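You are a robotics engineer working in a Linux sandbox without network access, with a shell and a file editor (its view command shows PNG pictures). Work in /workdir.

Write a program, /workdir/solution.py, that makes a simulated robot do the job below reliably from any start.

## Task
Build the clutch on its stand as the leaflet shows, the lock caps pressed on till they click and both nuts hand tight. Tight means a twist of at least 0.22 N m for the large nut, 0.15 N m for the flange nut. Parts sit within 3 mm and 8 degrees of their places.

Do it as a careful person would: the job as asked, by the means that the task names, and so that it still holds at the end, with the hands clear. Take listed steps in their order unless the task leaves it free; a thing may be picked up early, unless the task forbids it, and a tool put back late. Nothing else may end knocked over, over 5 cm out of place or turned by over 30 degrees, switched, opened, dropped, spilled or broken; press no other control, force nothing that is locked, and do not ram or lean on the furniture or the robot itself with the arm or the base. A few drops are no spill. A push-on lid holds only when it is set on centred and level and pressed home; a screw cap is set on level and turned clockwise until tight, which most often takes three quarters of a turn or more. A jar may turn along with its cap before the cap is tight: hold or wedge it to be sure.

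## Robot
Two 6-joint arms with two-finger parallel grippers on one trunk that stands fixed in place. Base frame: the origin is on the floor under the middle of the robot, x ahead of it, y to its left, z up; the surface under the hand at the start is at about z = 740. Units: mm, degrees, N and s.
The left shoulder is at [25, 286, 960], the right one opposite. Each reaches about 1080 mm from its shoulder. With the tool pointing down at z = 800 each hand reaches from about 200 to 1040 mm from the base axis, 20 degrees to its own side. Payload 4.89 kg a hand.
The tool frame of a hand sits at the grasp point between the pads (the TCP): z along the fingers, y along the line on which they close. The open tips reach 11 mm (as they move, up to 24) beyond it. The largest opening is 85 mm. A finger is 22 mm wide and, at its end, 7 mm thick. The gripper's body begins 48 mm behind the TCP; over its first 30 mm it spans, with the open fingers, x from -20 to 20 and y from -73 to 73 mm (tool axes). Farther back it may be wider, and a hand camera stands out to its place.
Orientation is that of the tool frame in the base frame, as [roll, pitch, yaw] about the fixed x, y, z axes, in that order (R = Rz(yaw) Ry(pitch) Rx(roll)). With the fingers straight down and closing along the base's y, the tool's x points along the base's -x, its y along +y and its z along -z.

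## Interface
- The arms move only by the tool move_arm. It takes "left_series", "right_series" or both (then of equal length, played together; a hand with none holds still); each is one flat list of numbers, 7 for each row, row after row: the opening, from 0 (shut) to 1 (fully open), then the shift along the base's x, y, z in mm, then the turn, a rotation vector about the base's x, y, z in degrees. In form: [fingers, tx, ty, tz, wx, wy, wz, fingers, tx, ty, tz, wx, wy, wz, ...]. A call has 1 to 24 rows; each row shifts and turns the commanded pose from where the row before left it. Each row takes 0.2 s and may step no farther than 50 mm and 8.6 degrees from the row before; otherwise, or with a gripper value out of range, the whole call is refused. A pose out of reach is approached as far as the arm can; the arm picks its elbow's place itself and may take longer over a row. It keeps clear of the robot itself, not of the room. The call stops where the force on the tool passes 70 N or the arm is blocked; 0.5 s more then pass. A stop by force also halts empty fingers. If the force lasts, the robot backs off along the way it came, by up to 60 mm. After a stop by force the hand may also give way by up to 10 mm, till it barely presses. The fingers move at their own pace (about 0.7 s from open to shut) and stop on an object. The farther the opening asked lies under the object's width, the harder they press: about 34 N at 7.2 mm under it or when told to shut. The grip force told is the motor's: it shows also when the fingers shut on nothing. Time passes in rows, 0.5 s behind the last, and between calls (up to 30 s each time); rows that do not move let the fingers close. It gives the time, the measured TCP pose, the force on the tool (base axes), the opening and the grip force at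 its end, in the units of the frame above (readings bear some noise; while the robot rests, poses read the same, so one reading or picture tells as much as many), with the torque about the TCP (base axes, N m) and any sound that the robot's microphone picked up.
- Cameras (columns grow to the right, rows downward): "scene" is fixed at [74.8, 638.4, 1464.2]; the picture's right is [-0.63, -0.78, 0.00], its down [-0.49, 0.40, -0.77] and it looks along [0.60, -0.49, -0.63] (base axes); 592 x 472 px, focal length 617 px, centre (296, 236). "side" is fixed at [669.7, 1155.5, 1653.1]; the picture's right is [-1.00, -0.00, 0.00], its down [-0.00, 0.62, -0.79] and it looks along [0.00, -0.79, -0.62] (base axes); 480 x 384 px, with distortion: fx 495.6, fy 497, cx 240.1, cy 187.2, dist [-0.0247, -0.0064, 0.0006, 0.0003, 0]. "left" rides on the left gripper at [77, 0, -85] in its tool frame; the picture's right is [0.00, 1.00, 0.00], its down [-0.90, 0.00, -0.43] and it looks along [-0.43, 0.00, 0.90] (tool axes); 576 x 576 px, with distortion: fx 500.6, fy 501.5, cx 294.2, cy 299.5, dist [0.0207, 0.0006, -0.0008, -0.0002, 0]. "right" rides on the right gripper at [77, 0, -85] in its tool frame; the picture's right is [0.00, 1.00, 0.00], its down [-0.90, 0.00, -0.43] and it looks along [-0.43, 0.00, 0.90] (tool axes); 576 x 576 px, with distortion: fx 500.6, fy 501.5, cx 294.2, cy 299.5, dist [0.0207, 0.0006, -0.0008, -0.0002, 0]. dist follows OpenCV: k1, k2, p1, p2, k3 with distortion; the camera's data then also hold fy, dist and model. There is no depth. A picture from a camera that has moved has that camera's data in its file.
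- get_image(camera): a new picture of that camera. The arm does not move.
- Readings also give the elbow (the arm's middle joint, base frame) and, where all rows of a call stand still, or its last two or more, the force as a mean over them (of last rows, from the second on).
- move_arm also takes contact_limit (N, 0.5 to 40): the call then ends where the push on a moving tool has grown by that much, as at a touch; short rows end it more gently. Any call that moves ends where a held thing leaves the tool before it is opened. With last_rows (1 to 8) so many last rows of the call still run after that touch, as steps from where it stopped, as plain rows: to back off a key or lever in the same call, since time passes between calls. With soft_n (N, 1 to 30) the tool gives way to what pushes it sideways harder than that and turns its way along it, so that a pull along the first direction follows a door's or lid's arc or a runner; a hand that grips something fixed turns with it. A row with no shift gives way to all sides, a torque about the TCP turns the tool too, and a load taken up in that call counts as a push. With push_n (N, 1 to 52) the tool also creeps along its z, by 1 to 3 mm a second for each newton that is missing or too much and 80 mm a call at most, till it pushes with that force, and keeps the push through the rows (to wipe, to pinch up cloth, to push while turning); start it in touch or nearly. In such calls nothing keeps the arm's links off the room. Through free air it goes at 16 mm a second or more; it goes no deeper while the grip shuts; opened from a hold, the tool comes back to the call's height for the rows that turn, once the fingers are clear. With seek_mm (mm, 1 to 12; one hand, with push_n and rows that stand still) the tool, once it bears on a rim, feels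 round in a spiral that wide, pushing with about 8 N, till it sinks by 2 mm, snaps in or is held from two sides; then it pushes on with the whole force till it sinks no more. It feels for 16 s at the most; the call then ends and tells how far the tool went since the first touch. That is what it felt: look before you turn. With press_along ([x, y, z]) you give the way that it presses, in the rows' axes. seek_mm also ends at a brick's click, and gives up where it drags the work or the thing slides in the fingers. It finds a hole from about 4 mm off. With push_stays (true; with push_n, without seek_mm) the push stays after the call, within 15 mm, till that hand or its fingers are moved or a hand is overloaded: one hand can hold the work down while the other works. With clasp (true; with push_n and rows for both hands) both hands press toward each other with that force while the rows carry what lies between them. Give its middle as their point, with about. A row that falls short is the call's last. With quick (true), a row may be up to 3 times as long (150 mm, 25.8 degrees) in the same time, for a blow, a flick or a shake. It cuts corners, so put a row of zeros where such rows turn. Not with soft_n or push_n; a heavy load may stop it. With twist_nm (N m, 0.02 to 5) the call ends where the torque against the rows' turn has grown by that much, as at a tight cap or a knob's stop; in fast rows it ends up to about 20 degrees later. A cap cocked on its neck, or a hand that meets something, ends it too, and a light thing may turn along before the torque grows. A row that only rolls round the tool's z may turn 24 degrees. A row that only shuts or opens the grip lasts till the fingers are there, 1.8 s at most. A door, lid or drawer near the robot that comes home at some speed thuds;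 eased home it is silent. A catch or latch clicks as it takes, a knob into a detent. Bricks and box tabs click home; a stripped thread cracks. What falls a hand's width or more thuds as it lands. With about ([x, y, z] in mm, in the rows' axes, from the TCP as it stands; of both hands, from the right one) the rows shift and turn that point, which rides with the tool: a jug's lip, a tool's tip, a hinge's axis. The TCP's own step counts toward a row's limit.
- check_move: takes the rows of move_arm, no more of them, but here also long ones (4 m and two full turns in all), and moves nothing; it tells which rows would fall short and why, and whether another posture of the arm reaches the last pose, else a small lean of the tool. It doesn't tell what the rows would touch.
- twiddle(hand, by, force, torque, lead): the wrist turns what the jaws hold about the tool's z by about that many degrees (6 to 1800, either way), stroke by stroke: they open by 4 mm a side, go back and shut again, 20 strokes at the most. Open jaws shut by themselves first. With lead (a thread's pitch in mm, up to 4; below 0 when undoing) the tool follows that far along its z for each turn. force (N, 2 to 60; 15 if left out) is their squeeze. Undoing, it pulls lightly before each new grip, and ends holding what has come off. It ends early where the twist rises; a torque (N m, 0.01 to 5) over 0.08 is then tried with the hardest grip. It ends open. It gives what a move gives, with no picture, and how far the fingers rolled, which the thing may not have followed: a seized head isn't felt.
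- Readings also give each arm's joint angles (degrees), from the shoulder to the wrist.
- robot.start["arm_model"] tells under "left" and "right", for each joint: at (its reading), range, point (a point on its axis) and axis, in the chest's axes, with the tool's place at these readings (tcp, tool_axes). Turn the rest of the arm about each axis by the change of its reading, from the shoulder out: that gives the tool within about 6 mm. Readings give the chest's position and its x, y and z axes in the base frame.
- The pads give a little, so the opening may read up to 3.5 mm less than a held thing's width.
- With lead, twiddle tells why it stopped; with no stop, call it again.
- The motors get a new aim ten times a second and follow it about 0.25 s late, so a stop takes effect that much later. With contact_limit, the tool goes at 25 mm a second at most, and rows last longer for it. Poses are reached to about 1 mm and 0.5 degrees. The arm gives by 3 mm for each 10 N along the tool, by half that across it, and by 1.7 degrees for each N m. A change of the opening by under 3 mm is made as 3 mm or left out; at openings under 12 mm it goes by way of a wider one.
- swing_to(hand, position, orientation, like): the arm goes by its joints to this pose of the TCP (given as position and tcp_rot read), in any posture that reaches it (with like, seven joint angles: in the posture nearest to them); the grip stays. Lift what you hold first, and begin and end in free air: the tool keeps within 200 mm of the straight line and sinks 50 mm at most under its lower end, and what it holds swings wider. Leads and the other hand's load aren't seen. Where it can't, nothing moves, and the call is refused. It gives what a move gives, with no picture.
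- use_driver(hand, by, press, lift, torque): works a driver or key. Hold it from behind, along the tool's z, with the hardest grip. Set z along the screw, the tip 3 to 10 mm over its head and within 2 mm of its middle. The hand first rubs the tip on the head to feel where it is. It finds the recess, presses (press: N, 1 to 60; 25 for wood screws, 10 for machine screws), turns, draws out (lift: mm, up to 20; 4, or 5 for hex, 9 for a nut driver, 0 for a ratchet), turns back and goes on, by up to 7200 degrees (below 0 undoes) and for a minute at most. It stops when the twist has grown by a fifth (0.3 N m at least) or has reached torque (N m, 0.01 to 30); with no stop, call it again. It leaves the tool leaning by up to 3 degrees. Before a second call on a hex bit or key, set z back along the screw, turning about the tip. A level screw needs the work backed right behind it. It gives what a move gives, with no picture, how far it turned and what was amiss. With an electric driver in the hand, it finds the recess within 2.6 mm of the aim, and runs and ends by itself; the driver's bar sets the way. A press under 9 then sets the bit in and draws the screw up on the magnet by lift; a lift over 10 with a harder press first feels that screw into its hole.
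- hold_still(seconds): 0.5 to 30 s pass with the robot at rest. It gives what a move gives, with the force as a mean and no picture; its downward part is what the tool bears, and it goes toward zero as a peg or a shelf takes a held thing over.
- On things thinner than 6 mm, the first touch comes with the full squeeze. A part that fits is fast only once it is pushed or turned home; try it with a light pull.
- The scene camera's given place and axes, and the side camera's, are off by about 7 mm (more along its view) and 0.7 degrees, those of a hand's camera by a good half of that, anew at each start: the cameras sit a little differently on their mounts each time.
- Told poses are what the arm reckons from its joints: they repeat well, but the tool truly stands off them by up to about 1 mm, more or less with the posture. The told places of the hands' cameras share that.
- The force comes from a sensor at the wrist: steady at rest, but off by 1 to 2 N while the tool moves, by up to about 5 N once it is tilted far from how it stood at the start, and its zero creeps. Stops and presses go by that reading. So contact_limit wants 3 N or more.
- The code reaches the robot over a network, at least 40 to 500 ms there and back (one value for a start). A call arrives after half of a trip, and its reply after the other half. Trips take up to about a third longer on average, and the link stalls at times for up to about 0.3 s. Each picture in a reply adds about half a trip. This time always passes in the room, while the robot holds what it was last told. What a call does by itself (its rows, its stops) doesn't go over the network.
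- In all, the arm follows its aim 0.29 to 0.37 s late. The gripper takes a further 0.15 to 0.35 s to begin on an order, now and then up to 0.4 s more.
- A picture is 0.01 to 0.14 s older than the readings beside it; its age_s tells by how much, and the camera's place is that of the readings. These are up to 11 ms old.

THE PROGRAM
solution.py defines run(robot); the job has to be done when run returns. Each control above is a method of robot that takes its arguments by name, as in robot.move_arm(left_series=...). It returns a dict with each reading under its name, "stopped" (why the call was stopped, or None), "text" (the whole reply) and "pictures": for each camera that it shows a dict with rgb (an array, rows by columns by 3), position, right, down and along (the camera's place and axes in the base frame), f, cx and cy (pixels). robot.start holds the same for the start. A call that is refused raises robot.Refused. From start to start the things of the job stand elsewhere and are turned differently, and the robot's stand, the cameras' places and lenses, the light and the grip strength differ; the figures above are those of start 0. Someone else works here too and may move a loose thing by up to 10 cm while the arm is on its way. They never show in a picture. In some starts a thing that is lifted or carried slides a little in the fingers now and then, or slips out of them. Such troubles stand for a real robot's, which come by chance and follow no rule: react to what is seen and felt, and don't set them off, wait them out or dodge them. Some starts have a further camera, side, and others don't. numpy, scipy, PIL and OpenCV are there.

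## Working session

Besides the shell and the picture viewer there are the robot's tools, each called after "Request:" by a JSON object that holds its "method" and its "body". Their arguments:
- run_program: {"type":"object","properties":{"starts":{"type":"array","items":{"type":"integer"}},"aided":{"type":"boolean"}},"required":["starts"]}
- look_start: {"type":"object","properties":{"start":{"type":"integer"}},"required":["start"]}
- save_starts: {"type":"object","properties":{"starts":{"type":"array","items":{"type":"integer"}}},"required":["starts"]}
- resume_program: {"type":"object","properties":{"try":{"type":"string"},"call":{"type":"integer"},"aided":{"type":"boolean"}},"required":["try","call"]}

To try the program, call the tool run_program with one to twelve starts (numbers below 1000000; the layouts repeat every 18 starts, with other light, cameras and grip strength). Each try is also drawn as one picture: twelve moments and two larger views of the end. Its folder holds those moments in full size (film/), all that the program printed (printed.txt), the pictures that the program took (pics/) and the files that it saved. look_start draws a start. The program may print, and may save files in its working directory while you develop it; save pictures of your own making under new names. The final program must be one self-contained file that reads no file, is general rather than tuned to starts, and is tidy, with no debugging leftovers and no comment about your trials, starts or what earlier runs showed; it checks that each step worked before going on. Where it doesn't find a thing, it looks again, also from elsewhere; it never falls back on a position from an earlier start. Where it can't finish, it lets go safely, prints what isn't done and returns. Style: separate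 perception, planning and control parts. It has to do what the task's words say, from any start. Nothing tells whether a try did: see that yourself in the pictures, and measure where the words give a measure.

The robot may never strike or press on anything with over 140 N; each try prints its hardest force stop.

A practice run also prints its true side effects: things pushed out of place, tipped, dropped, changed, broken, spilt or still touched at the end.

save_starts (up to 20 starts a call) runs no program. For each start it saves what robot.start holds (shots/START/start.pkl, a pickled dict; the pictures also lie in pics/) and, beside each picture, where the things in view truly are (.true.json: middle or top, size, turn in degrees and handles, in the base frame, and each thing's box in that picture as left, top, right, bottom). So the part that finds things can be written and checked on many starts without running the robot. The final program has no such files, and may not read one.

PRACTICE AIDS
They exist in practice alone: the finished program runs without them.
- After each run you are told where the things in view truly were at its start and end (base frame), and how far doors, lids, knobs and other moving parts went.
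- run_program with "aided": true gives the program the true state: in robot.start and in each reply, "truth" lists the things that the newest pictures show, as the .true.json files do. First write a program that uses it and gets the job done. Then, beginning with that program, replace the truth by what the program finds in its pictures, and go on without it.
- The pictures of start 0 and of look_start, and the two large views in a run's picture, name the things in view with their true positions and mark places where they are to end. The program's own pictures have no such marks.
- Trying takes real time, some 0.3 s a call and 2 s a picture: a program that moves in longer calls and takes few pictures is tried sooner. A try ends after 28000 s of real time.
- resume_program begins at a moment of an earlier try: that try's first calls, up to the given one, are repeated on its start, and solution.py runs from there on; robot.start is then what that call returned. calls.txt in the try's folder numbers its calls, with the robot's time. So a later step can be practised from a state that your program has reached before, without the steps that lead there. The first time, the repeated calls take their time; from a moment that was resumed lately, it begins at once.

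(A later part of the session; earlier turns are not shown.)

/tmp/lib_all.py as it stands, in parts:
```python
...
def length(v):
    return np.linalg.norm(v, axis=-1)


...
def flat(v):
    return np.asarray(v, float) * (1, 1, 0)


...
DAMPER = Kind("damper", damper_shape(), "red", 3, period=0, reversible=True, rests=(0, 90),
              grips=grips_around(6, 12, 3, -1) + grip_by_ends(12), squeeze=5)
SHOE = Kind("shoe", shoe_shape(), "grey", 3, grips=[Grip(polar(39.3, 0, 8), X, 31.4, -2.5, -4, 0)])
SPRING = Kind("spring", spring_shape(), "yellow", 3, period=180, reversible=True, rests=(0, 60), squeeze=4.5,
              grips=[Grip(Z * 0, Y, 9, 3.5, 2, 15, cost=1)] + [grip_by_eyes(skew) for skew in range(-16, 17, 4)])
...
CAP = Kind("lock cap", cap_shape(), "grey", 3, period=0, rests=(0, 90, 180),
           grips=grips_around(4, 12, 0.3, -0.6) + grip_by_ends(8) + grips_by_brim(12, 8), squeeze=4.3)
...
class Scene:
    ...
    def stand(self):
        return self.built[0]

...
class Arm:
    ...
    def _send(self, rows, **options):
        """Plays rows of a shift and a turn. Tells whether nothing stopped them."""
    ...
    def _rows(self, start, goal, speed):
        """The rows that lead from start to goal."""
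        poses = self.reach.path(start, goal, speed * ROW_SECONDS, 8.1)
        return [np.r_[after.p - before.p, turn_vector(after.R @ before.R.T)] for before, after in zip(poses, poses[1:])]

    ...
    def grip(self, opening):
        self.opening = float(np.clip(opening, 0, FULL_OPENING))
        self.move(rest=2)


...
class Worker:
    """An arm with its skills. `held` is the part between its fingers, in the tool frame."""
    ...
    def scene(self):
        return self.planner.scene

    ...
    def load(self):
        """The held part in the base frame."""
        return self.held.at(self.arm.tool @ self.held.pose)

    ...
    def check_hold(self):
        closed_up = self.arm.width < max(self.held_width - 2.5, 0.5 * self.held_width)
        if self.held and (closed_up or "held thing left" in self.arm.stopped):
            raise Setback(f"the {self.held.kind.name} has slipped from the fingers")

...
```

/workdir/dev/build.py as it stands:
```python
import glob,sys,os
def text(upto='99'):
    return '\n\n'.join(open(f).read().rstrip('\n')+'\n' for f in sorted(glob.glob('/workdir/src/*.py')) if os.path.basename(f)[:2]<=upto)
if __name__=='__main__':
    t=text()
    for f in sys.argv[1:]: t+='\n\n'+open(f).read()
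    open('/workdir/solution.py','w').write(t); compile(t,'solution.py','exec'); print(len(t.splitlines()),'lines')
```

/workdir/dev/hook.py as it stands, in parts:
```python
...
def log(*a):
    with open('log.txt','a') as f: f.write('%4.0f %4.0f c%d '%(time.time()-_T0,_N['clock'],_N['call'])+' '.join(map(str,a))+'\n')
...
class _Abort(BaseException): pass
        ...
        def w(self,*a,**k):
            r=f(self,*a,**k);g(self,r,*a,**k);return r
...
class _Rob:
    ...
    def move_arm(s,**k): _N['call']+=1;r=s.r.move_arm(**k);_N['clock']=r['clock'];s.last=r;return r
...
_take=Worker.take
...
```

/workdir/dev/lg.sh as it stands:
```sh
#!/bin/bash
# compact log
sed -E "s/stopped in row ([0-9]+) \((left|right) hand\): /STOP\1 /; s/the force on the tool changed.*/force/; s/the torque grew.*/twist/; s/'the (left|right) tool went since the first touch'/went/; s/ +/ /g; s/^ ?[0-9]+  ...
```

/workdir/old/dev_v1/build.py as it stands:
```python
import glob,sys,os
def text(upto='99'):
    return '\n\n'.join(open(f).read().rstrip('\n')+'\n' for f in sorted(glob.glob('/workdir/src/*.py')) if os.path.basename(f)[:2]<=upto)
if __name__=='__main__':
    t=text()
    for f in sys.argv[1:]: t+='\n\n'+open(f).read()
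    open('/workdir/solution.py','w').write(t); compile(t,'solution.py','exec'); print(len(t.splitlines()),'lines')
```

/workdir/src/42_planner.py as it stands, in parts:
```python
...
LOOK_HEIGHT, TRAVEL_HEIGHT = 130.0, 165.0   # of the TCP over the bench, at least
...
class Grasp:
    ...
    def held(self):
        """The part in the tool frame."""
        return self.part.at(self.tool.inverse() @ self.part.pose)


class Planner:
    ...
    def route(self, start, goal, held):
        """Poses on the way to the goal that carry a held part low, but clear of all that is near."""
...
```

Request:
{"method": "run_program", "body": {"starts": [75,76,77,78,79,80,81,82,83,84,85,86]}}

```text
start 75: the program ran to its end; ended at 1617 s after 634 calls; force stops 0; side effects: none; picture: runs/038_start75/film.png
truly, at the start (base frame, mm): clutch stand middle [789.0, -57.0, 787.0], turned -149.0 degrees; drive plate middle [785.0, 146.0, 777.0], turned -89.0 degrees; clutch drum middle [781.0, 290.0, 771.0], turned -89.0 degrees; retaining ring middle [568.0, 331.0, 753.0], turned -2.0 degrees; brass spacer middle [678.0, 110.0, 756.0], turned -89.0 degrees; thick washer middle [602.0, 174.0, 761.0], turned -89.0 degrees; clutch shoe middle [533.0, -401.0, 759.0], turned 164.0 degrees; rubber damper middle [606.0, -247.0, 755.0], turned -57.0 degrees; clutch spring middle [761.0, -290.0, 753.0], turned 0.0 degrees; clutch shoe middle [781.0, -392.0, 762.0], turned -63.0 degrees; rubber damper middle [831.0, -332.0, 755.0], turned -67.0 degrees; clutch spring middle [590.0, -304.0, 753.0], turned 45.0 degrees; clutch shoe middle [754.0, -530.0, 761.0], turned 17.0 degrees; rubber damper middle [823.0, -480.0, 755.0], turned 16.0 degrees; clutch spring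 middle [682.0, -509.0, 753.0], turned 172.0 degrees; large nut middle [684.0, 304.0, 754.0], turned 11.0 degrees
truly, at the end (base frame, mm): clutch stand middle [789.0, -57.0, 787.0], turned -149.0 degrees; drive plate middle [789.0, -57.0, 788.0], turned -119.0 degrees; clutch drum middle [788.0, -56.0, 798.0], turned -120.0 degrees; retaining ring middle [789.0, -57.0, 799.0], turned -119.0 degrees; brass spacer middle [789.0, -56.0, 795.0], turned -111.0 degrees; thick washer middle [789.0, -57.0, 822.0], turned -122.0 degrees; clutch shoe middle [753.0, -54.0, 790.0], turned 173.0 degrees; clutch spring middle [813.0, -60.0, 799.0], turned 83.0 degrees; clutch shoe middle [804.0, -89.0, 790.0], turned -67.0 degrees; clutch spring middle [772.0, -78.0, 799.0], turned 143.0 degrees; clutch shoe middle [809.0, -27.0, 790.0], turned 53.0 degrees; clutch spring middle [779.0, -33.0, 799.0], turned -156.0 degrees; large nut middle [789.0, -57.0, 782.0], turned 151.0 degrees; flange nut middle [789.0, -57.0, 830.0], turned 97.0 degrees; lock cap middle [776.0, -98.0, 801.0], turned 120.0 degrees; lock cap middle [758.0, -25.0, 801.0], turned 84.0 degrees
  tight at 0.39 N m
  tight at 0.29 N m
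the clutch is built

start 76: the program ran to its end; ended at 1230 s after 623 calls; force stops 0; side effects: none; picture: runs/038_start76/film.png
truly, at the start (base frame, mm): clutch stand middle [623.0, 21.0, 787.0], turned -6.0 degrees; drive plate middle [648.0, 246.0, 777.0], turned -91.0 degrees; clutch drum middle [652.0, 390.0, 771.0], turned -91.0 degrees; retaining ring middle [523.0, 478.0, 752.0], turned 88.0 degrees; brass spacer middle [520.0, 146.0, 747.0], turned -16.0 degrees; thick washer middle [467.0, 282.0, 761.0], turned -91.0 degrees; clutch shoe middle [623.0, -340.0, 762.0], turned 131.0 degrees; clutch spring middle [403.0, -364.0, 753.0], turned 111.0 degrees; clutch shoe middle [531.0, -280.0, 762.0], turned -174.0 degrees; rubber damper middle [714.0, -248.0, 746.0], turned 125.0 degrees; clutch spring middle [441.0, -312.0, 753.0], turned 178.0 degrees; clutch shoe middle [576.0, -455.0, 758.0], turned 173.0 degrees; rubber damper middle [677.0, -467.0, 746.0], turned -8.0 degrees; clutch spring middle [413.0, -154.0, 753.0], turned -13.0 degrees; large nut middle [541.0, 245.0, 754.0], turned 175.0 degrees; flange nut middle [431.0, 221.0, 755.0], turned 78.0 degrees
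truly, at the end (base frame, mm): clutch stand middle [623.0, 21.0, 787.0], turned -6.0 degrees; drive plate middle [622.0, 21.0, 788.0], turned -124.0 degrees; clutch drum middle [622.0, 21.0, 798.0], turned -122.0 degrees; retaining ring middle [622.0, 21.0, 799.0], turned -4.0 degrees; brass spacer middle [623.0, 21.0, 795.0], turned -47.0 degrees; thick washer middle [623.0, 21.0, 822.0], turned -128.0 degrees; clutch shoe middle [645.0, 48.0, 790.0], turned 48.0 degrees; clutch spring middle [606.0, 2.0, 799.0], turned 138.0 degrees; clutch shoe middle [634.0, -13.0, 790.0], turned -72.0 degrees; clutch shoe middle [588.0, 27.0, 790.0], turned 168.0 degrees; clutch spring middle [614.0, 44.0, 799.0], turned 18.0 degrees; large nut middle [623.0, 21.0, 782.0], turned -146.0 degrees; flange nut middle [623.0, 21.0, 830.0], turned -86.0 degrees; lock cap middle [665.0, 27.0, 801.0], turned 3.0 degrees; lock cap middle [606.0, -20.0, 801.0], turned -107.0 degrees; shoe parts board middle [550.0, -280.0, 751.0], turned -90.0 degrees
  tight at 0.38 N m
  tight at 0.27 N m
the clutch is built

start 77: the program ran to its end; ended at 1614 s after 729 calls; force stops 0; side effects: none; picture: runs/038_start77/film.png
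truly, at the start (base frame, mm): clutch stand middle [603.0, -29.0, 787.0], turned 90.0 degrees; drive plate middle [740.0, 197.0, 777.0], turned -92.0 degrees; clutch drum middle [745.0, 341.0, 771.0], turned -92.0 degrees; retaining ring middle [597.0, 427.0, 752.0], turned 119.0 degrees; brass spacer middle [629.0, 78.0, 747.0], turned -62.0 degrees; thick washer middle [559.0, 234.0, 761.0], turned -92.0 degrees; clutch shoe middle [781.0, -242.0, 762.0], turned 170.0 degrees; rubber damper middle [640.0, -436.0, 755.0], turned -96.0 degrees; clutch spring middle [628.0, -202.0, 753.0], turned 145.0 degrees; clutch shoe middle [693.0, -275.0, 762.0], turned -122.0 degrees; rubber damper middle [578.0, -247.0, 755.0], turned 84.0 degrees; clutch spring middle [553.0, -339.0, 753.0], turned 31.0 degrees; clutch shoe middle [723.0, -437.0, 762.0], turned -45.0 degrees; rubber damper middle [645.0, -410.0, 755.0], turned -90.0 degrees; clutch spring middle [482.0, -348.0, 747.0], turned 129.0 degrees; large nut middle [584.0, 280.0, 754.0], turned 134.0 degrees
truly, at the end (base frame, mm): clutch stand middle [603.0, -29.0, 787.0], turned 90.0 degrees; drive plate middle [603.0, -29.0, 788.0], turned -129.0 degrees; clutch drum middle [603.0, -28.0, 798.0], turned -127.0 degrees; retaining ring middle [603.0, -28.0, 799.0], turned -9.0 degrees; brass spacer middle [603.0, -29.0, 795.0], turned -61.0 degrees; thick washer middle [603.0, -29.0, 822.0], turned -118.0 degrees; clutch shoe middle [612.0, -63.0, 790.0], turned -76.0 degrees; clutch spring middle [627.0, -35.0, 799.0], turned 73.0 degrees; clutch shoe middle [568.0, -19.0, 790.0], turned 164.0 degrees; clutch spring middle [597.0, -3.0, 799.0], turned -166.0 degrees; clutch shoe middle [628.0, -3.0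, 790.0], turned 43.0 degrees; clutch spring middle [584.0, -47.0, 799.0], turned -47.0 degrees; large nut middle [603.0, -29.0, 782.0], turned -147.0 degrees; flange nut middle [603.0, -29.0, 830.0], turned -150.0 degrees; lock cap middle [646.0, -25.0, 801.0], turned -8.0 degrees; lock cap middle [584.0, -68.0, 801.0], turned -149.0 degrees
  tight at 0.38 N m
  the spring does not sit right
  laying the lock cap down anew
  the lock cap has slipped from the fingers
  laying the lock cap down anew
  the flange nut has slipped from the fingers
  tight at 0.26 N m
the clutch is built

start 78: the program ran to its end; ended at 1467 s after 638 calls; force stops 0; side effects: none; picture: runs/038_start78/film.png
truly, at the start (base frame, mm): clutch stand middle [691.0, 38.0, 787.0], turned -177.0 degrees; drive plate middle [732.0, 248.0, 777.0], turned -90.0 degrees; clutch drum middle [764.0, 408.0, 771.0], turned 98.0 degrees; retaining ring middle [547.0, 463.0, 754.0], turned 112.0 degrees; brass spacer middle [600.0, 149.0, 747.0], turned -129.0 degrees; thick washer middle [550.0, 280.0, 761.0], turned -90.0 degrees; clutch shoe middle [774.0, -179.0, 762.0], turned 83.0 degrees; rubber damper middle [825.0, -383.0, 746.0], turned -19.0 degrees; clutch spring middle [558.0, -364.0, 753.0], turned 74.0 degrees; clutch shoe middle [697.0, -270.0, 762.0], turned 70.0 degrees; rubber damper middle [518.0, -315.0, 755.0], turned 75.0 degrees; clutch spring middle [503.0, -250.0, 753.0], turned -91.0 degrees; clutch shoe middle [736.0, -358.0, 762.0], turned -90.0 degrees; clutch spring middle [639.0, -403.0, 753.0], turned -115.0 degrees; large nut middle [551.0, 285.0, 754.0], turned -145.0 degrees; flange nut middle [623.0, 232.0, 755.0], turned 135.0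 degrees
truly, at the end (base frame, mm): clutch stand middle [691.0, 38.0, 787.0], turned -177.0 degrees; drive plate middle [691.0, 38.0, 788.0], turned -110.0 degrees; clutch drum middle [691.0, 38.0, 798.0], turned 74.0 degrees; retaining ring middle [691.0, 38.0, 799.0], turned 10.0 degrees; brass spacer middle [691.0, 38.0, 795.0], turned -144.0 degrees; thick washer middle [691.0, 38.0, 822.0], turned -180.0 degrees; clutch shoe middle [707.0, 71.0, 790.0], turned 62.0 degrees; clutch shoe middle [711.0, 9.0, 790.0], turned -57.0 degrees; clutch spring middle [677.0, 61.0, 799.0], turned -147.0 degrees; clutch shoe middle [655.0, 35.0, 790.0], turned -178.0 degrees; clutch spring middle [679.0, 15.0, 799.0], turned -27.0 degrees; large nut middle [691.0, 38.0, 782.0], turned -27.0 degrees; flange nut middle [691.0, 38.0, 830.0], turned 50.0 degrees; lock cap middle [731.0, 55.0, 801.0], turned 96.0 degrees; lock cap middle [656.0, 64.0, 801.0], turned -80.0 degrees; lock cap middle [686.0, -5.0, 801.0], turned -83.0 degrees
  laying the washer down anew
  tight at 0.39 N m
  tight at 0.25 N m
the clutch is built

start 79: the program ran to its end; ended at 1260 s after 620 calls; force stops 0; side effects: none; picture: runs/038_start79/film.png
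truly, at the start (base frame, mm): clutch stand middle [797.0, 25.0, 787.0], turned 46.0 degrees; drive plate middle [858.0, 240.0, 777.0], turned -92.0 degrees; clutch drum middle [941.0, 388.0, 771.0], turned -4.0 degrees; retaining ring middle [743.0, 465.0, 753.0], turned -49.0 degrees; brass spacer middle [750.0, 210.0, 756.0], turned -92.0 degrees; thick washer middle [678.0, 277.0, 761.0], turned -92.0 degrees; clutch shoe middle [863.0, -160.0, 762.0], turned 139.0 degrees; rubber damper middle [636.0, -258.0, 746.0], turned -111.0 degrees; clutch spring middle [692.0, -422.0, 744.0], turned 1.0 degrees; clutch shoe middle [873.0, -273.0, 762.0], turned -145.0 degrees; rubber damper middle [682.0, -219.0, 755.0], turned -1.0 degrees; clutch spring middle [726.0, -250.0, 753.0], turned -109.0 degrees; clutch shoe middle [869.0, -355.0, 762.0], turned 92.0 degrees; rubber damper middle [912.0, -438.0, 746.0], turned 23.0 degrees; clutch spring middle [777.0, -408.0, 753.0], turned 113.0 degrees; large nut middle [738.0, 343.0, 754.0], turned 109.0 degrees
truly, at the end (base frame, mm): clutch stand middle [797.0, 25.0, 787.0], turned 46.0 degrees; drive plate middle [796.0, 25.0, 788.0], turned -113.0 degrees; clutch drum middle [796.0, 25.0, 798.0], turned -53.0 degrees; retaining ring middle [797.0, 24.0, 799.0], turned -113.0 degrees; brass spacer middle [796.0, 24.0, 795.0], turned -120.0 degrees; thick washer middle [796.0, 25.0, 822.0], turned -125.0 degrees; clutch shoe middle [813.0, 56.0, 790.0], turned 59.0 degrees; clutch shoe middle [815.0, -6.0, 790.0], turned -60.0 degrees; clutch spring middle [784.0, 48.0, 799.0], turned -150.0 degrees; clutch shoe middle [761.0, 24.0, 790.0], turned -179.0 degrees; clutch spring middle [784.0, 2.0, 799.0],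 turned 149.0 degrees; large nut middle [797.0, 25.0, 782.0], turned -147.0 degrees; flange nut middle [797.0, 25.0, 830.0], turned -74.0 degrees; lock cap middle [789.0, -18.0, 801.0], turned -61.0 degrees
  tight at 0.38 N m
  tight at 0.27 N m
the clutch is built

start 80: the program ran to its end; ended at 1576 s after 699 calls; force stops 0; side effects: none; picture: runs/038_start80/film.png
truly, at the start (base frame, mm): clutch stand middle [606.0, -114.0, 787.0], turned 57.0 degrees; drive plate middle [629.0, 161.0, 777.0], turned -84.0 degrees; clutch drum middle [614.0, 304.0, 771.0], turned -84.0 degrees; retaining ring middle [448.0, 329.0, 754.0], turned 160.0 degrees; brass spacer middle [516.0, 28.0, 747.0], turned -85.0 degrees; thick washer middle [445.0, 174.0, 761.0], turned -84.0 degrees; clutch shoe middle [636.0, -288.0, 762.0], turned -90.0 degrees; rubber damper middle [447.0, -232.0, 746.0], turned 30.0 degrees; clutch spring middle [571.0, -264.0, 753.0], turned 85.0 degrees; clutch shoe middle [616.0, -377.0, 762.0], turned -102.0 degrees; rubber damper middle [424.0, -406.0, 755.0], turned 57.0 degrees; clutch spring middle [418.0, -351.0, 753.0], turned 141.0 degrees; clutch shoe middle [636.0, -458.0, 762.0], turned -90.0 degrees; rubber damper middle [643.0, -530.0, 746.0], turned -20.0 degrees; clutch spring middle [475.0, -497.0, 753.0], turned 29.0 degrees; large nut middle [706.0, 195.0, 752.0], turned -21.0 degrees
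truly, at the end (base frame, mm): clutch stand middle [606.0, -114.0, 787.0], turned 57.0 degrees; drive plate middle [606.0, -114.0, 788.0], turned -61.0 degrees; clutch drum middle [606.0, -114.0, 798.0], turned -124.0 degrees; retaining ring middle [606.0, -115.0, 799.0], turned 180.0 degrees; brass spacer middle [606.0, -114.0, 795.0], turned -93.0 degrees; thick washer middle [606.0, -114.0, 822.0], turned -110.0 degrees; clutch shoe middle [642.0, -118.0, 790.0], turned -8.0 degrees; rubber damper middle [569.0, -93.0, 783.0], turned -98.0 degrees; clutch spring middle [580.0, -111.0, 799.0], turned 83.0 degrees; clutch shoe middle [585.0, -143.0, 790.0], turned -128.0 degrees; clutch spring middle [615.0, -138.0, 799.0], turned -158.0 degrees; clutch shoe middle [592.0, -82.0, 790.0], turned 112.0 degrees; clutch spring middle [622.0, -94.0, 799.0], turned 142.0 degrees; large nut middle [606.0, -114.0, 782.0], turned 78.0 degrees; flange nut middle [606.0, -114.0, 830.0], turned -25.0 degrees; lock cap middle [635.0, -147.0, 801.0], turned -71.0 degrees
  the large nut is not where it was
  tight at 0.39 N m
  laying the lock cap down anew
  laying the lock cap down anew
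  laying the lock cap down anew
  tight at 0.24 N m
the clutch is built

start 81: the program ran to its end; ended at 1610 s after 707 calls; force stops 0; side effects: none; picture: runs/038_start81/film.png
truly, at the start (base frame, mm): clutch stand middle [669.0, 12.0, 787.0], turned 168.0 degrees; drive plate middle [714.0, 226.0, 777.0], turned -98.0 degrees; clutch drum middle [768.0, 361.0, 771.0], turned -101.0 degrees; retaining ring middle [625.0, 384.0, 754.0], turned 98.0 degrees; brass spacer middle [617.0, 185.0, 756.0], turned -57.0 degrees; thick washer middle [538.0, 281.0, 761.0], turned -98.0 degrees; clutch shoe middle [748.0, -155.0, 762.0], turned 66.0 degrees; rubber damper middle [541.0, -172.0, 755.0], turned 86.0 degrees; clutch spring middle [640.0, -131.0, 749.0], turned 121.0 degrees; clutch shoe middle [733.0, -315.0, 762.0], turned -44.0 degrees; rubber damper middle [731.0, -212.0, 755.0], turned -52.0 degrees; clutch spring middle [594.0, -250.0, 753.0], turned 79.0 degrees; clutch shoe middle [747.0, -395.0, 762.0], turned -95.0 degrees; rubber damper middle [661.0, -392.0, 755.0], turned -1.0 degrees; clutch spring middle [536.0, -405.0, 753.0], turned -131.0 degrees; large nut middle [612.0, 272.0, 754.0], turned -98.0 degrees
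truly, at the end (base frame, mm): clutch stand middle [669.0, 12.0, 787.0], turned 168.0 degrees; drive plate middle [670.0, 12.0, 788.0], turned -101.0 degrees; clutch drum middle [669.0, 12.0, 798.0], turned -160.0 degrees; retaining ring middle [670.0, 12.0, 799.0], turned 19.0 degrees; brass spacer middle [669.0, 12.0, 795.0], turned -54.0 degrees; thick washer middle [670.0, 12.0, 822.0], turned -134.0 degrees; clutch shoe middle [635.0, 4.0, 790.0], turned -169.0 degrees; clutch spring middle [652.0, 32.0, 799.0], turned 43.0 degrees; clutch shoe middle [680.0, 47.0, 790.0], turned 71.0 degrees; clutch spring middle [661.0, -13.0, 799.0], turned 162.0 degrees; clutch shoe middle [694.0, -14.0, 790.0], turned -48.0 degrees; clutch spring middle [693.0, 18.0, 799.0], turned -79.0 degrees; large nut middle [669.0, 12.0, 782.0], turned 17.0 degrees; flange nut middle [669.0, 12.0, 830.0], turned -136.0 degrees; lock cap middle [671.0, -31.0, 801.0], turned 112.0 degrees; lock cap middle [631.0, 33.0, 801.0], turned 110.0 degrees
  tight at 0.42 N m
  the shoe has slipped from the fingers
  the shoe has slipped from the fingers
  the shoe has slipped from the fingers
  laying the lock cap down anew
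  tight at 0.24 N m
the clutch is built

start 82: the program ran to its end; ended at 1470 s after 677 calls; force stops 0; side effects: none; picture: runs/038_start82/film.png
truly, at the start (base frame, mm): clutch stand middle [486.0, 21.0, 787.0], turned -4.0 degrees; drive plate middle [577.0, 249.0, 777.0], turned -90.0 degrees; clutch drum middle [678.0, 381.0, 769.0], turned -180.0 degrees; retaining ring middle [401.0, 428.0, 754.0], turned -62.0 degrees; brass spacer middle [557.0, 134.0, 747.0], turned -65.0 degrees; thick washer middle [395.0, 281.0, 761.0], turned -90.0 degrees; clutch shoe middle [586.0, -188.0, 762.0], turned -90.0 degrees; rubber damper middle [498.0, -148.0, 755.0], turned -172.0 degrees; clutch spring middle [361.0, -365.0, 753.0], turned 165.0 degrees; clutch shoe middle [625.0, -304.0, 762.0], turned 100.0 degrees; rubber damper middle [466.0, -209.0, 755.0], turned 120.0 degrees; clutch spring middle [389.0, -231.0, 753.0], turned -90.0 degrees; clutch shoe middle [612.0, -460.0, 758.0], turned 177.0 degrees; rubber damper middle [491.0, -417.0, 755.0], turned -124.0 degrees; clutch spring middle [406.0, -440.0, 744.0], turned 34.0 degrees; large nut middle [409.0, 238.0, 754.0], turned 38.0 degrees
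truly, at the end (base frame, mm): clutch stand middle [487.0, 21.0, 787.0], turned -5.0 degrees; drive plate middle [487.0, 21.0, 788.0], turned -128.0 degrees; clutch drum middle [486.0, 21.0, 798.0], turned 173.0 degrees; retaining ring middle [487.0, 21.0, 799.0], turned -128.0 degrees; brass spacer middle [487.0, 21.0, 795.0], turned -99.0 degrees; thick washer middle [487.0, 21.0, 822.0], turned -115.0 degrees; clutch shoe middle [452.0, 30.0, 790.0], turned 165.0 degrees; clutch spring middle [480.0, 46.0, 799.0], turned -165.0 degrees; clutch shoe middle [497.0, -13.0, 790.0], turned -76.0 degrees; clutch shoe middle [511.0, 47.0, 790.0], turned 45.0 degrees; clutch spring middle [469.0, 3.0, 799.0], turned -45.0 degrees; large nut middle [487.0, 21.0, 782.0], turned 93.0 degrees; flange nut middle [487.0, 21.0, 830.0], turned -150.0 degrees; lock cap middle [530.0, 25.0, 801.0], turned -179.0 degrees; lock cap middle [468.0, -18.0, 801.0], turned 145.0 degrees; drum parts board middle [495.0, 321.0, 754.0], turned -90.0 degrees
  tight at 0.35 N m
  laying the spring down anew
  laying the spring down anew
  laying the lock cap down anew
  tight at 0.25 N m
the clutch is built

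start 83: the program ran to its end; ended at 1474 s after 653 calls; force stops 0; side effects: none; picture: runs/038_start83/film.png
truly, at the start (base frame, mm): clutch stand middle [707.0, 64.0, 787.0], turned -154.0 degrees; drive plate middle [682.0, 248.0, 777.0], turned -90.0 degrees; clutch drum middle [760.0, 431.0, 768.0], turned 96.0 degrees; retaining ring middle [480.0, 432.0, 754.0], turned -20.0 degrees; brass spacer middle [552.0, 135.0, 747.0], turned 142.0 degrees; thick washer middle [500.0, 280.0, 761.0], turned -90.0 degrees; clutch shoe middle [611.0, -134.0, 761.0], turned 26.0 degrees; clutch spring middle [454.0, -164.0, 753.0], turned -75.0 degrees; clutch shoe middle [467.0, -284.0, 762.0], turned 4.0 degrees; rubber damper middle [679.0, -233.0, 755.0], turned -73.0 degrees; clutch spring middle [537.0, -311.0, 756.0], turned 78.0 degrees; clutch shoe middle [666.0, -385.0, 762.0], turned 104.0 degrees; rubber damper middle [595.0, -360.0, 755.0], turned -90.0 degrees; clutch spring middle [767.0, -365.0, 744.0], turned -92.0 degrees; large nut middle [575.0, 280.0, 754.0], turned -90.0 degrees; flange nut middle [478.0, 212.0, 755.0], turned 56.0 degrees
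truly, at the end (base frame, mm): clutch stand middle [707.0, 64.0, 787.0], turned -154.0 degrees; drive plate middle [707.0, 65.0, 788.0], turned -109.0 degrees; clutch drum middle [707.0, 64.0, 798.0], turned 72.0 degrees; retaining ring middle [707.0, 64.0, 799.0], turned -108.0 degrees; brass spacer middle [707.0, 64.0, 795.0], turned 130.0 degrees; thick washer middle [707.0, 64.0, 822.0], turned -117.0 degrees; clutch shoe middle [728.0, 35.0, 790.0], turned -56.0 degrees; clutch spring middle [692.0, 86.0, 799.0], turned -145.0 degrees; clutch shoe middle [722.0, 97.0, 790.0], turned 64.0 degrees; clutch shoe middle [671.0, 61.0, 790.0], turned -177.0 degrees; clutch spring middle [696.0, 41.0, 799.0], turned -26.0 degrees; large nut middle [707.0, 64.0, 782.0], turned 17.0 degrees; flange nut middle [707.0, 64.0, 830.0], turned -146.0 degrees; lock cap middle [703.0, 21.0, 801.0], turned 44.0 degrees; drum parts board middle [600.0, 320.0, 754.0], turned -90.0 degrees; shoe parts board middle [600.0, -280.0, 751.0], turned -90.0 degrees
  tight at 0.37 N m
  laying the damper down anew
  laying the lock cap down anew
  tight at 0.28 N m
the clutch is built

start 84: the program ran to its end; ended at 1444 s after 622 calls; force stops 0; side effects: none; picture: runs/038_start84/film.png
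truly, at the start (base frame, mm): clutch stand middle [652.0, -61.0, 787.0], turned 60.0 degrees; drive plate middle [648.0, 150.0, 777.0], turned -89.0 degrees; clutch drum middle [695.0, 321.0, 770.0], turned 93.0 degrees; retaining ring middle [457.0, 350.0, 754.0], turned 71.0 degrees; brass spacer middle [567.0, 93.0, 756.0], turned -28.0 degrees; thick washer middle [466.0, 179.0, 761.0], turned -89.0 degrees; clutch shoe middle [677.0, -262.0, 762.0], turned -47.0 degrees; rubber damper middle [578.0, -242.0, 755.0], turned -124.0 degrees; clutch spring middle [528.0, -260.0, 753.0], turned -18.0 degrees; clutch shoe middle [444.0, -324.0, 762.0], turned -89.0 degrees; rubber damper middle [445.0, -430.0, 755.0], turned 120.0 degrees; clutch spring middle [720.0, -429.0, 744.0], turned -121.0 degrees; clutch shoe middle [617.0, -549.0, 758.0], turned 39.0 degrees; rubber damper middle [550.0, -512.0, 755.0], turned 55.0 degrees; clutch spring middle [476.0, -252.0, 753.0], turned 58.0 degrees; large nut middle [541.0, 180.0, 754.0], turned -89.0 degrees
truly, at the end (base frame, mm): clutch stand middle [652.0, -61.0, 787.0], turned 60.0 degrees; drive plate middle [651.0, -61.0, 788.0], turned -117.0 degrees; clutch drum middle [651.0, -61.0, 798.0], turned 5.0 degrees; retaining ring middle [651.0, -61.0, 799.0], turned 3.0 degrees; brass spacer middle [652.0, -61.0, 795.0], turned -44.0 degrees; thick washer middle [651.0, -61.0, 822.0], turned -110.0 degrees; clutch shoe middle [668.0, -93.0, 790.0], turned -64.0 degrees; clutch spring middle [640.0, -38.0, 799.0], turned -152.0 degrees; clutch shoe middle [615.0, -60.0, 790.0], turned 175.0 degrees; clutch spring middle [636.0, -83.0, 799.0], turned -34.0 degrees; clutch shoe middle [671.0, -31.0, 790.0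], turned 55.0 degrees; clutch spring middle [676.0, -63.0, 799.0], turned -94.0 degrees; large nut middle [652.0, -61.0, 782.0], turned 32.0 degrees; flange nut middle [652.0, -61.0, 830.0], turned 163.0 degrees; lock cap middle [641.0, -103.0, 801.0], turned -147.0 degrees; lock cap middle [620.0, -31.0, 801.0], turned 93.0 degrees
  tight at 0.35 N m
  tight at 0.25 N m
the clutch is built

start 85: the program ran to its end; ended at 1641 s after 703 calls; force stops 0; side effects: none; picture: runs/038_start85/film.png
truly, at the start (base frame, mm): clutch stand middle [732.0, -18.0, 787.0], turned -168.0 degrees; drive plate middle [819.0, 252.0, 777.0], turned -89.0 degrees; clutch drum middle [817.0, 396.0, 771.0], turned -89.0 degrees; retaining ring middle [623.0, 404.0, 754.0], turned -18.0 degrees; brass spacer middle [702.0, 129.0, 747.0], turned -80.0 degrees; thick washer middle [637.0, 281.0, 761.0], turned -89.0 degrees; clutch shoe middle [752.0, -176.0, 762.0], turned -159.0 degrees; rubber damper middle [566.0, -172.0, 755.0], turned 49.0 degrees; clutch spring middle [641.0, -158.0, 753.0], turned 25.0 degrees; clutch shoe middle [861.0, -311.0, 762.0], turned -3.0 degrees; rubber damper middle [817.0, -249.0, 755.0], turned 169.0 degrees; clutch spring middle [609.0, -330.0, 753.0], turned 64.0 degrees; clutch shoe middle [827.0, -469.0, 753.0], turned 156.0 degrees; rubber damper middle [810.0, -356.0, 755.0], turned 25.0 degrees; clutch spring middle [529.0, -320.0, 744.0], turned 70.0 degrees; large nut middle [712.0, 282.0, 754.0], turned -89.0 degrees
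truly, at the end (base frame, mm): clutch stand middle [732.0, -18.0, 787.0], turned -168.0 degrees; drive plate middle [732.0, -18.0, 788.0], turned -110.0 degrees; clutch drum middle [732.0, -17.0, 798.0], turned -111.0 degrees; retaining ring middle [731.0, -17.0, 799.0], turned -110.0 degrees; brass spacer middle [732.0, -17.0, 795.0], turned -103.0 degrees; thick washer middle [732.0, -17.0, 822.0], turned -111.0 degrees; clutch shoe middle [696.0, -20.0, 790.0], turned -178.0 degrees; clutch spring middle [720.0, -41.0, 799.0], turned 152.0 degrees; clutch shoe middle [752.0, -47.0, 790.0], turned -58.0 degrees; clutch spring middle [758.0, -16.0, 799.0], turned -87.0 degrees; clutch shoe middle [747.0, 15.0, 790.0], turned 62.0 degrees; clutch spring middle [718.0, 3.0, 799.0], turned -147.0 degrees; large nut middle [732.0, -18.0, 782.0], turned 32.0 degrees; flange nut middle [732.0, -18.0, 830.0], turned -132.0 degrees; lock cap middle [726.0, -61.0, 801.0], turned 159.0 degrees; lock cap middle [697.0, 9.0, 801.0], turned 63.0 degrees
  tight at 0.39 N m
  the spring has shifted in the fingers
  the fingers did not close on the spring
  laying the lock cap down anew
  laying the lock cap down anew
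  tight at 0.27 N m
the clutch is built

start 86: the program ran to its end; ended at 1455 s after 682 calls; force stops 0; side effects: none; picture: runs/038_start86/film.png
truly, at the start (base frame, mm): clutch stand middle [808.0, -6.0, 787.0], turned -175.0 degrees; drive plate middle [780.0, 218.0, 777.0], turned -92.0 degrees; clutch drum middle [838.0, 375.0, 771.0], turned 145.0 degrees; retaining ring middle [637.0, 430.0, 754.0], turned -69.0 degrees; brass spacer middle [732.0, 107.0, 747.0], turned -64.0 degrees; thick washer middle [599.0, 256.0, 761.0], turned -92.0 degrees; clutch shoe middle [789.0, -148.0, 762.0], turned 55.0 degrees; rubber damper middle [597.0, -174.0, 755.0], turned -59.0 degrees; clutch spring middle [661.0, -390.0, 753.0], turned 94.0 degrees; clutch shoe middle [818.0, -230.0, 762.0], turned 100.0 degrees; rubber damper middle [779.0, -284.0, 755.0], turned 135.0 degrees; clutch spring middle [663.0, -303.0, 753.0], turned 132.0 degrees; clutch shoe middle [770.0, -351.0, 762.0], turned 118.0 degrees; rubber damper middle [791.0, -430.0, 746.0], turned -22.0 degrees; clutch spring middle [562.0, -418.0, 753.0], turned -19.0 degrees; large nut middle [634.0, 276.0, 754.0], turned -4.0 degrees
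truly, at the end (base frame, mm): clutch stand middle [808.0, -6.0, 787.0], turned -175.0 degrees; drive plate middle [808.0, -5.0, 788.0], turned -114.0 degrees; clutch drum middle [808.0, -6.0, 798.0], turned 125.0 degrees; retaining ring middle [808.0, -5.0, 799.0], turned -114.0 degrees; brass spacer middle [808.0, -6.0, 795.0], turned -85.0 degrees; thick washer middle [808.0, -6.0, 822.0], turned -133.0 degrees; clutch shoe middle [826.0, 26.0, 790.0], turned 59.0 degrees; clutch spring middle [796.0, 18.0, 799.0], turned 30.0 degrees; clutch shoe middle [826.0, -36.0, 790.0], turned -62.0 degrees; clutch spring middle [834.0, -6.0, 799.0], turned 88.0 degrees; clutch shoe middle [773.0, -6.0, 790.0], turned 180.0 degrees; large nut middle [808.0, -6.0, 782.0], turned 75.0 degrees; flange nut middle [808.0, -6.0, 830.0], turned -31.0 degrees; lock cap middle [800.0, -48.0, 801.0], turned 22.0 degrees; lock cap middle [775.0, 23.0, 801.0], turned 146.0 degrees; shoe parts board middle [700.0, -280.0, 751.0], turned -90.0 degrees
  tight at 0.47 N m
  the damper has slipped from the fingers
  laying the damper down anew
  the spring does not sit right
  tight at 0.26 N m
the clutch is built
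```

```bash
cd /workdir; for s in 77 86; do echo == $s; W=130 dev/lg.sh 038_start$s | grep -v track | grep -B9 -A7 "does not sit right"; done; echo == 85;  W=130 dev/lg.sh 038_start85 | grep -v track | grep -B6 -A9 "has shifted"
```

```text
== 77
678 c312 rec [310, 312] spring c(584.3 -46.3 798.56) yaw 134.8 tilt 0.0 s 0.64 d [-0.09 -0.03 0.14] gap 17.2
678 c312 STEP 9 spring
687 c316 rec [314, 316] spring c(627.7 -201.8 753.83) yaw 145.1 tilt 0.0 s 0.62 d [-0.06 -0.27 0.46] gap 1.0
687 c316 take spring w 46 gap 10 cost 0.3 spare 1.5 lean 0 yaw 55 held [0. 0. 18.34]
698 c321 grip 41.5 -> 45.9 [628.02 -201.94 770.74] [0.1 1. 0.8]
698 c322 hold 322 s 0.51 moved [-0.12 -0. 0. ] [0. -0. -0.2] w 45.9
706 c326 hold 326 s 0.32 moved [0.65 0.05 2.72] [-0. -0.67 -0.69] w 45.1
709 c328 inserted [-0.09 -0.1 1.77] F [-0.6 0.5 5.1]
720 c334 rec [332, 334] spring c(627.5 -36.0 804.34) yaw 85.3 tilt 0.0 s 0.67 d [0.23 -0.42 5.92] gap 22.9
720 c334 >> the spring does not sit right
728 c338 rec [336, 338] spring c(627.3 -36.0 804.66) yaw 85.3 tilt 0.0 s 0.67 d [-0.21 0.07 0.32] gap 23.3
728 c338 take spring w 46 gap 10 cost 0.9 spare 1.5 lean 0 yaw -9 held [0. 0. 18.35]
738 c343 grip 41.4 -> 45.9 [626.92 -36.24 822.64] [0.3 0.9 0.8]
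738 c344 hold 344 s 0.53 moved [-0.56 -0.07 -0. ] [0. -0. -1.36] w 45.9
743 c348 hold 348 s 0.58 moved [-0.01 -0.06 -0. ] [0. -0. -0.07] w 45.9
747 c350 inserted [0.34 0.09 -0.04] F [0.1 0.6 0.8]
757 c356 rec [354, 356] spring c(627.1 -35.1 798.76) yaw 72.5 tilt 0.0 s 0.57 d [-0.08 0.52 0.35] gap 17.4
== 86
688 c324 STEP 8 spring
699 c328 rec [326, 328] spring c(561.4 -418.2 753.35) yaw 161.1 tilt 0.0 s 0.76 d [-0.3 0.09 0.92] gap 1.0
699 c328 take spring w 46 gap 10 cost 0.6 spare 1.5 lean 0 yaw -109 held [0. -0. 18.34]
709 c333 grip 41.5 -> 46.1 [561.07 -418.27 770.57] [0.1 -0.7 0.6]
709 c334 hold 334 s 0.61 moved [-0.08 -0.03 -0. ] [-0. -0. 0.94] w 46.1
722 c339 hold 339 s 0.61 moved [0. 0. 0.] [0. -0. 0.] w 45.1
726 c341 send {cl: 6} p [795.67 -27.37 818.97] roll 41.4 F [0.1 -0.5 1.5] T [0.08 0.01 0.04] w 44.5 STOP5 force
726 c341 inserted [0.95 0.2 2.72] F [0.1 -0.5 1.5]
736 c347 rec [345, 347] spring c(795.5 -26.1 799.62) yaw 136.7 tilt 14.7 s 0.58 d [0.81 1.36 1.68] gap 16.1
736 c347 >> the spring does not sit right
745 c351 rec [349, 351] spring c(794.7 -27.7 804.27) yaw 133.4 tilt 0.0 s 0.73 d [-0.74 -1.55 4.64] gap 23.4
745 c351 take spring w 46 gap 10 cost 0.8 spare 1.5 lean 0 yaw 43 held [-3. 0. 18.34]
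755 c356 grip 41.5 -> 46.1 [792.77 -29.67 821.67] [0.5 -0.4 0.4]
755 c357 hold 357 s 0.57 moved [-0.03 0.02 -0. ] [-0. -0. -0.18] w 46.1
761 c361 hold 361 s 0.53 moved [-0.06 -0.06 -0. ] [0. -0. -0.2] w 46.1
764 c363 inserted [-0.06 -0.84 0.13] F [0.5 -0.1 1.5]
775 c369 rec [367, 369] spring c(794.1 -28.3 797.89) yaw 148.8 tilt 2.3 s 0.66 d [-0.32 -0.74 -0.06] gap 16.7
== 85
670 c292 STEP 8 spring
680 c296 rec [294, 296] spring c(640.9 -157.8 754.25) yaw 24.8 tilt 0.0 s 0.62 d [-0.19 0.28 -0.22] gap 0.9
680 c296 take spring w 46 gap 10 cost 0.5 spare 1.5 lean 0 yaw -65 held [0. -0. 18.34]
693 c301 grip 41.5 -> 45.9 [641.56 -158.39 771.23] [0.3 0.2 1.2]
693 c302 hold 302 s 0.51 moved [-0.22 0.13 -0. ] [-0. -0. 0.86] w 45.9
704 c307 hold 307 s 0.50 moved [-0.13 0.05 0. ] [0. -0. -0.31] w 45.9
704 c307 >> the spring has shifted in the fingers
728 c317 rec [315, 317] spring c(715.2 -36.8 796.27) yaw 86.5 tilt 66.2 s 0.22 d [-4.73 3.19 -2.64] gap 13.8
737 c321 rec [319, 321] spring c(637.4 -106.7 744.69) yaw 165.1 tilt 0.0 s 0.80 d [0.25 -0.01 0.41] gap -0.0
737 c321 take spring w 46 gap 10 cost 0.4 spare 1.5 lean 0 yaw 75 held [-0. 0. 18.34]
750 c326 grip 41.5 -> 45.9 [637.26 -107.89 763.53] [0.6 0.2 1.5]
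750 c327 hold 327 s 0.58 moved [-0.13 -0.09 0. ] [0. -0. -0.87] w 45.9
757 c331 hold 331 s 0.51 moved [-0.03 0.1 0. ] [0. -0. -0.38] w 45.9
761 c333 inserted [0.2 -0.13 0.59] F [-0.2 -0.4 3.4]
773 c339 rec [337, 339] spring c(720.2 -40.2 798.99) yaw -28.5 tilt 0.0 s 0.66 d [0.12 0.05 0.08] gap 17.5
773 c339 STEP 9 spring
```

```bash
cd /workdir; echo == 81; W=130 dev/lg.sh 038_start81 | grep -v track | grep -B5 "has slipped"; echo == 82; W=130 dev/lg.sh 038_start82 | grep -v track | grep -B1 -A5 "laying the spring"; grep -h -A12 "take lock cap" runs/038_*/log.txt | grep inserted | sed -E 's/.*inserted \[ *[-0-9.]+ +[-0-9.]+ +([-0-9.]+).*/\1/' | sort -n | tr '\n' ' '; grep -h FELT runs/038_*/log.txt | awk '{print $6}' | tr '\n' ' '
```

```text
== 81
517 c227 rec [225, 227] shoe c(748.5 -154.9 762.61) yaw 66.5 tilt 0.0 s 0.86 d [-0.03 0.02 -0.28] gap 1.0
517 c227 take shoe w 31 gap 10 cost 0.2 spare 1.5 lean 0 yaw -24 held [0.58 -3.79 21.02]
528 c232 grip 21.4 -> 31.6 [751.28 -151.56 783.45] [-0.4 -0.7 0.8]
528 c233 hold 233 s 0.81 moved [0.34 0.22 -0.52] [-0.2 0.23 -0.66] w 31.6
534 c235 send {} p [680.28 -59.36 877.25] roll 29.5 F [1.5 -0.9 -0.5] T [0.13 0.21 0. ] w 21.6 STOP14 the held thing left the tool
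534 c235 >> the shoe has slipped from the fingers
--
614 c273 rec [271, 273] shoe c(732.7 -314.9 763.32) yaw -43.7 tilt 0.0 s 0.84 d [0.1 -0.05 0.22] gap 1.7
614 c273 take shoe w 31 gap 10 cost 0.3 spare 1.5 lean 0 yaw 46 held [-0.57 3.79 21.02]
624 c278 grip 21.4 -> 31.6 [736.18 -317.96 784.45] [0. -0.4 1.4]
624 c279 hold 279 s 0.87 moved [-0.34 0.11 0.2 ] [0.51 -0.05 1.66] w 31.6
628 c281 send {} p [720.18 -200.86 827.15] roll 37.8 F [0.7 -1. 0.1] T [0.13 0.1 0.01] w 22.0 STOP6 the held thing left the tool; 
628 c281 >> the shoe has slipped from the fingers
--
706 c317 rec [315, 317] shoe c(724.6 -260.4 763.04) yaw -44.4 tilt 0.0 s 0.83 d [0.18 -0.02 0.39] gap 1.4
706 c317 take shoe w 31 gap 10 cost 0.3 spare 1.5 lean 0 yaw 46 held [-0.58 3.79 21.02]
716 c322 grip 21.4 -> 31.6 [727.48 -263.56 783.95] [-0.3 -0.4 0.7]
716 c323 hold 323 s 0.84 moved [-1.03 0.07 0.49] [0.58 -0.36 1.58] w 31.6
722 c325 send {} p [696.38 -53.26 878.15] roll 104.8 F [0.7 -1.5 0.5] T [0.22 0.11 0.01] w 21.1 STOP16 the held thing left the too
722 c325 >> the shoe has slipped from the fingers
== 82
629 c293 rec [291, 293] spring c(406.4 -440.0 744.21) yaw -145.8 tilt 59.2 s 0.72 d [0.34 0.17 0.15] gap 0.1
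629 c293 >> laying the spring down anew
629 c293 take spring w 9 gap 10 cost 4.2 spare 1.5 lean 0 yaw -146 held [12. 0. 20.99]
641 c298 grip 4.5 -> 8.8 [396.05 -447.21 765.35] [0. 1.1 -0.2]
641 c299 hold 299 s 0.69 moved [-0.05 -0.04 -0. ] [-0. -0. -0.25] w 8.8
665 c309 rec [307, 309] spring c(537.5 -382.0 752.96) yaw 14.9 tilt 57.6 s 0.59 d [0.05 -0.18 -0.11] gap 0.3
665 c309 >> laying the spring down anew
665 c309 take spring w 46 gap 10 cost 3.6 spare 1.5 lean 0 yaw 105 held [-9. -0. 18.34]
685 c315 grip 41.5 -> 46.1 [538.35 -390.31 771.25] [0.6 1.4 0. ]
685 c316 hold 316 s 0.41 moved [-0.17 0.07 0. ] [-0. 0. 0.07] w 46.1
709 c326 rec [324, 326] spring c(548.4 -380.6 753.24) yaw 161.4 tilt 0.0 s 0.58 d [0.29 0.9 0.67] gap 0.6
709 c326 take spring w 46 gap 10 cost 0.6 spare 1.5 lean 0 yaw -109 held [-0. 0. 18.34]
0.4 2.81 2.98 3.01 3.04 3.17 3.19 3.22 3.25 3.25 3.27 3.28 3.28 3.33 3.33 3.41 3.46 3.47 3.47 3.48 3.52 3.55 3.58 3.63 3.75 3.81 3.85 3.86 3.88 3.94 3.97 4.08 4.13 4.47 4.53 4.59 4.9 -0.56 -0.41 -0.11 0.17 0.59 0.24 0.21 -0.73 -0.15 -1.08 -0.41 -0.03 -0.18 -0.26 -0.21 -0.76 -0.45 -0.02 0.59 0.46 -0.36 -0.64 0.16 -0.40 
```

```bash
cd /workdir; cp -r src old/src_038; cat > /tmp/t2.py <<'EOF'
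PATIENCE=9
_tr=Worker.travel;_seen=set();_R={}
def _t2(w,goal,height=TRAVEL_HEIGHT):
    k=len(_N['job'].to_do)
    if w.held and sys._getframe(2).f_code.co_name=='insert' and k not in _seen:
        _seen.add(k);rng=_R.setdefault('r',np.random.default_rng(int(abs(w.arm.mount.p[0])*1e6)))
        if rng.random()<{SHOE:0.8,DAMPER:0.3,SPRING:0.4,CAP:0.4}.get(w.held.kind,0.6):
            a=w.arm;G=[*w.planner.route(a.tool,goal,w.held),goal]
            rows=[r for s,g in zip((a.tool,*G),G) for r in a._rows(s,g,200)]
            d=length(flat(a.tool.p+np.cumsum(rows,0)[:,:3]-goal.p));j=int(np.argmax(d<rng.uniform(5,170)))
            j0=max(0,j-10);a._send(rows[:j0]);f=a.opening/85
            tail=(rows[j:j+2]+[np.zeros(6)]*2)[:3]
            a._take(a.robot.move_arm(**{a.side+'_series':[float(x) for r in rows[j0:j] for x in(f,*r)]+[float(x) for r in tail for x in((w.grasp.width+8)/85,*r)]}))
            log('DROP',w.held.kind.name,w.load.centre-w.scene.stand.pose.p);a.grip(a.opening);a.stopped='held thing left';w.check_hold()
    _tr(w,goal,height)
Worker.travel=_t2
_p2=print
def print(*a):
    if str(a[0]).startswith('  '):
        log('>>',*a);_N['bad']=_N.get('bad',0)+1
        if _N['bad']>PATIENCE: raise _Abort()
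    else: _p2(*a)
EOF
cd dev; python3 build.py hook.py /tmp/t2.py
```

```text
2338 lines
```

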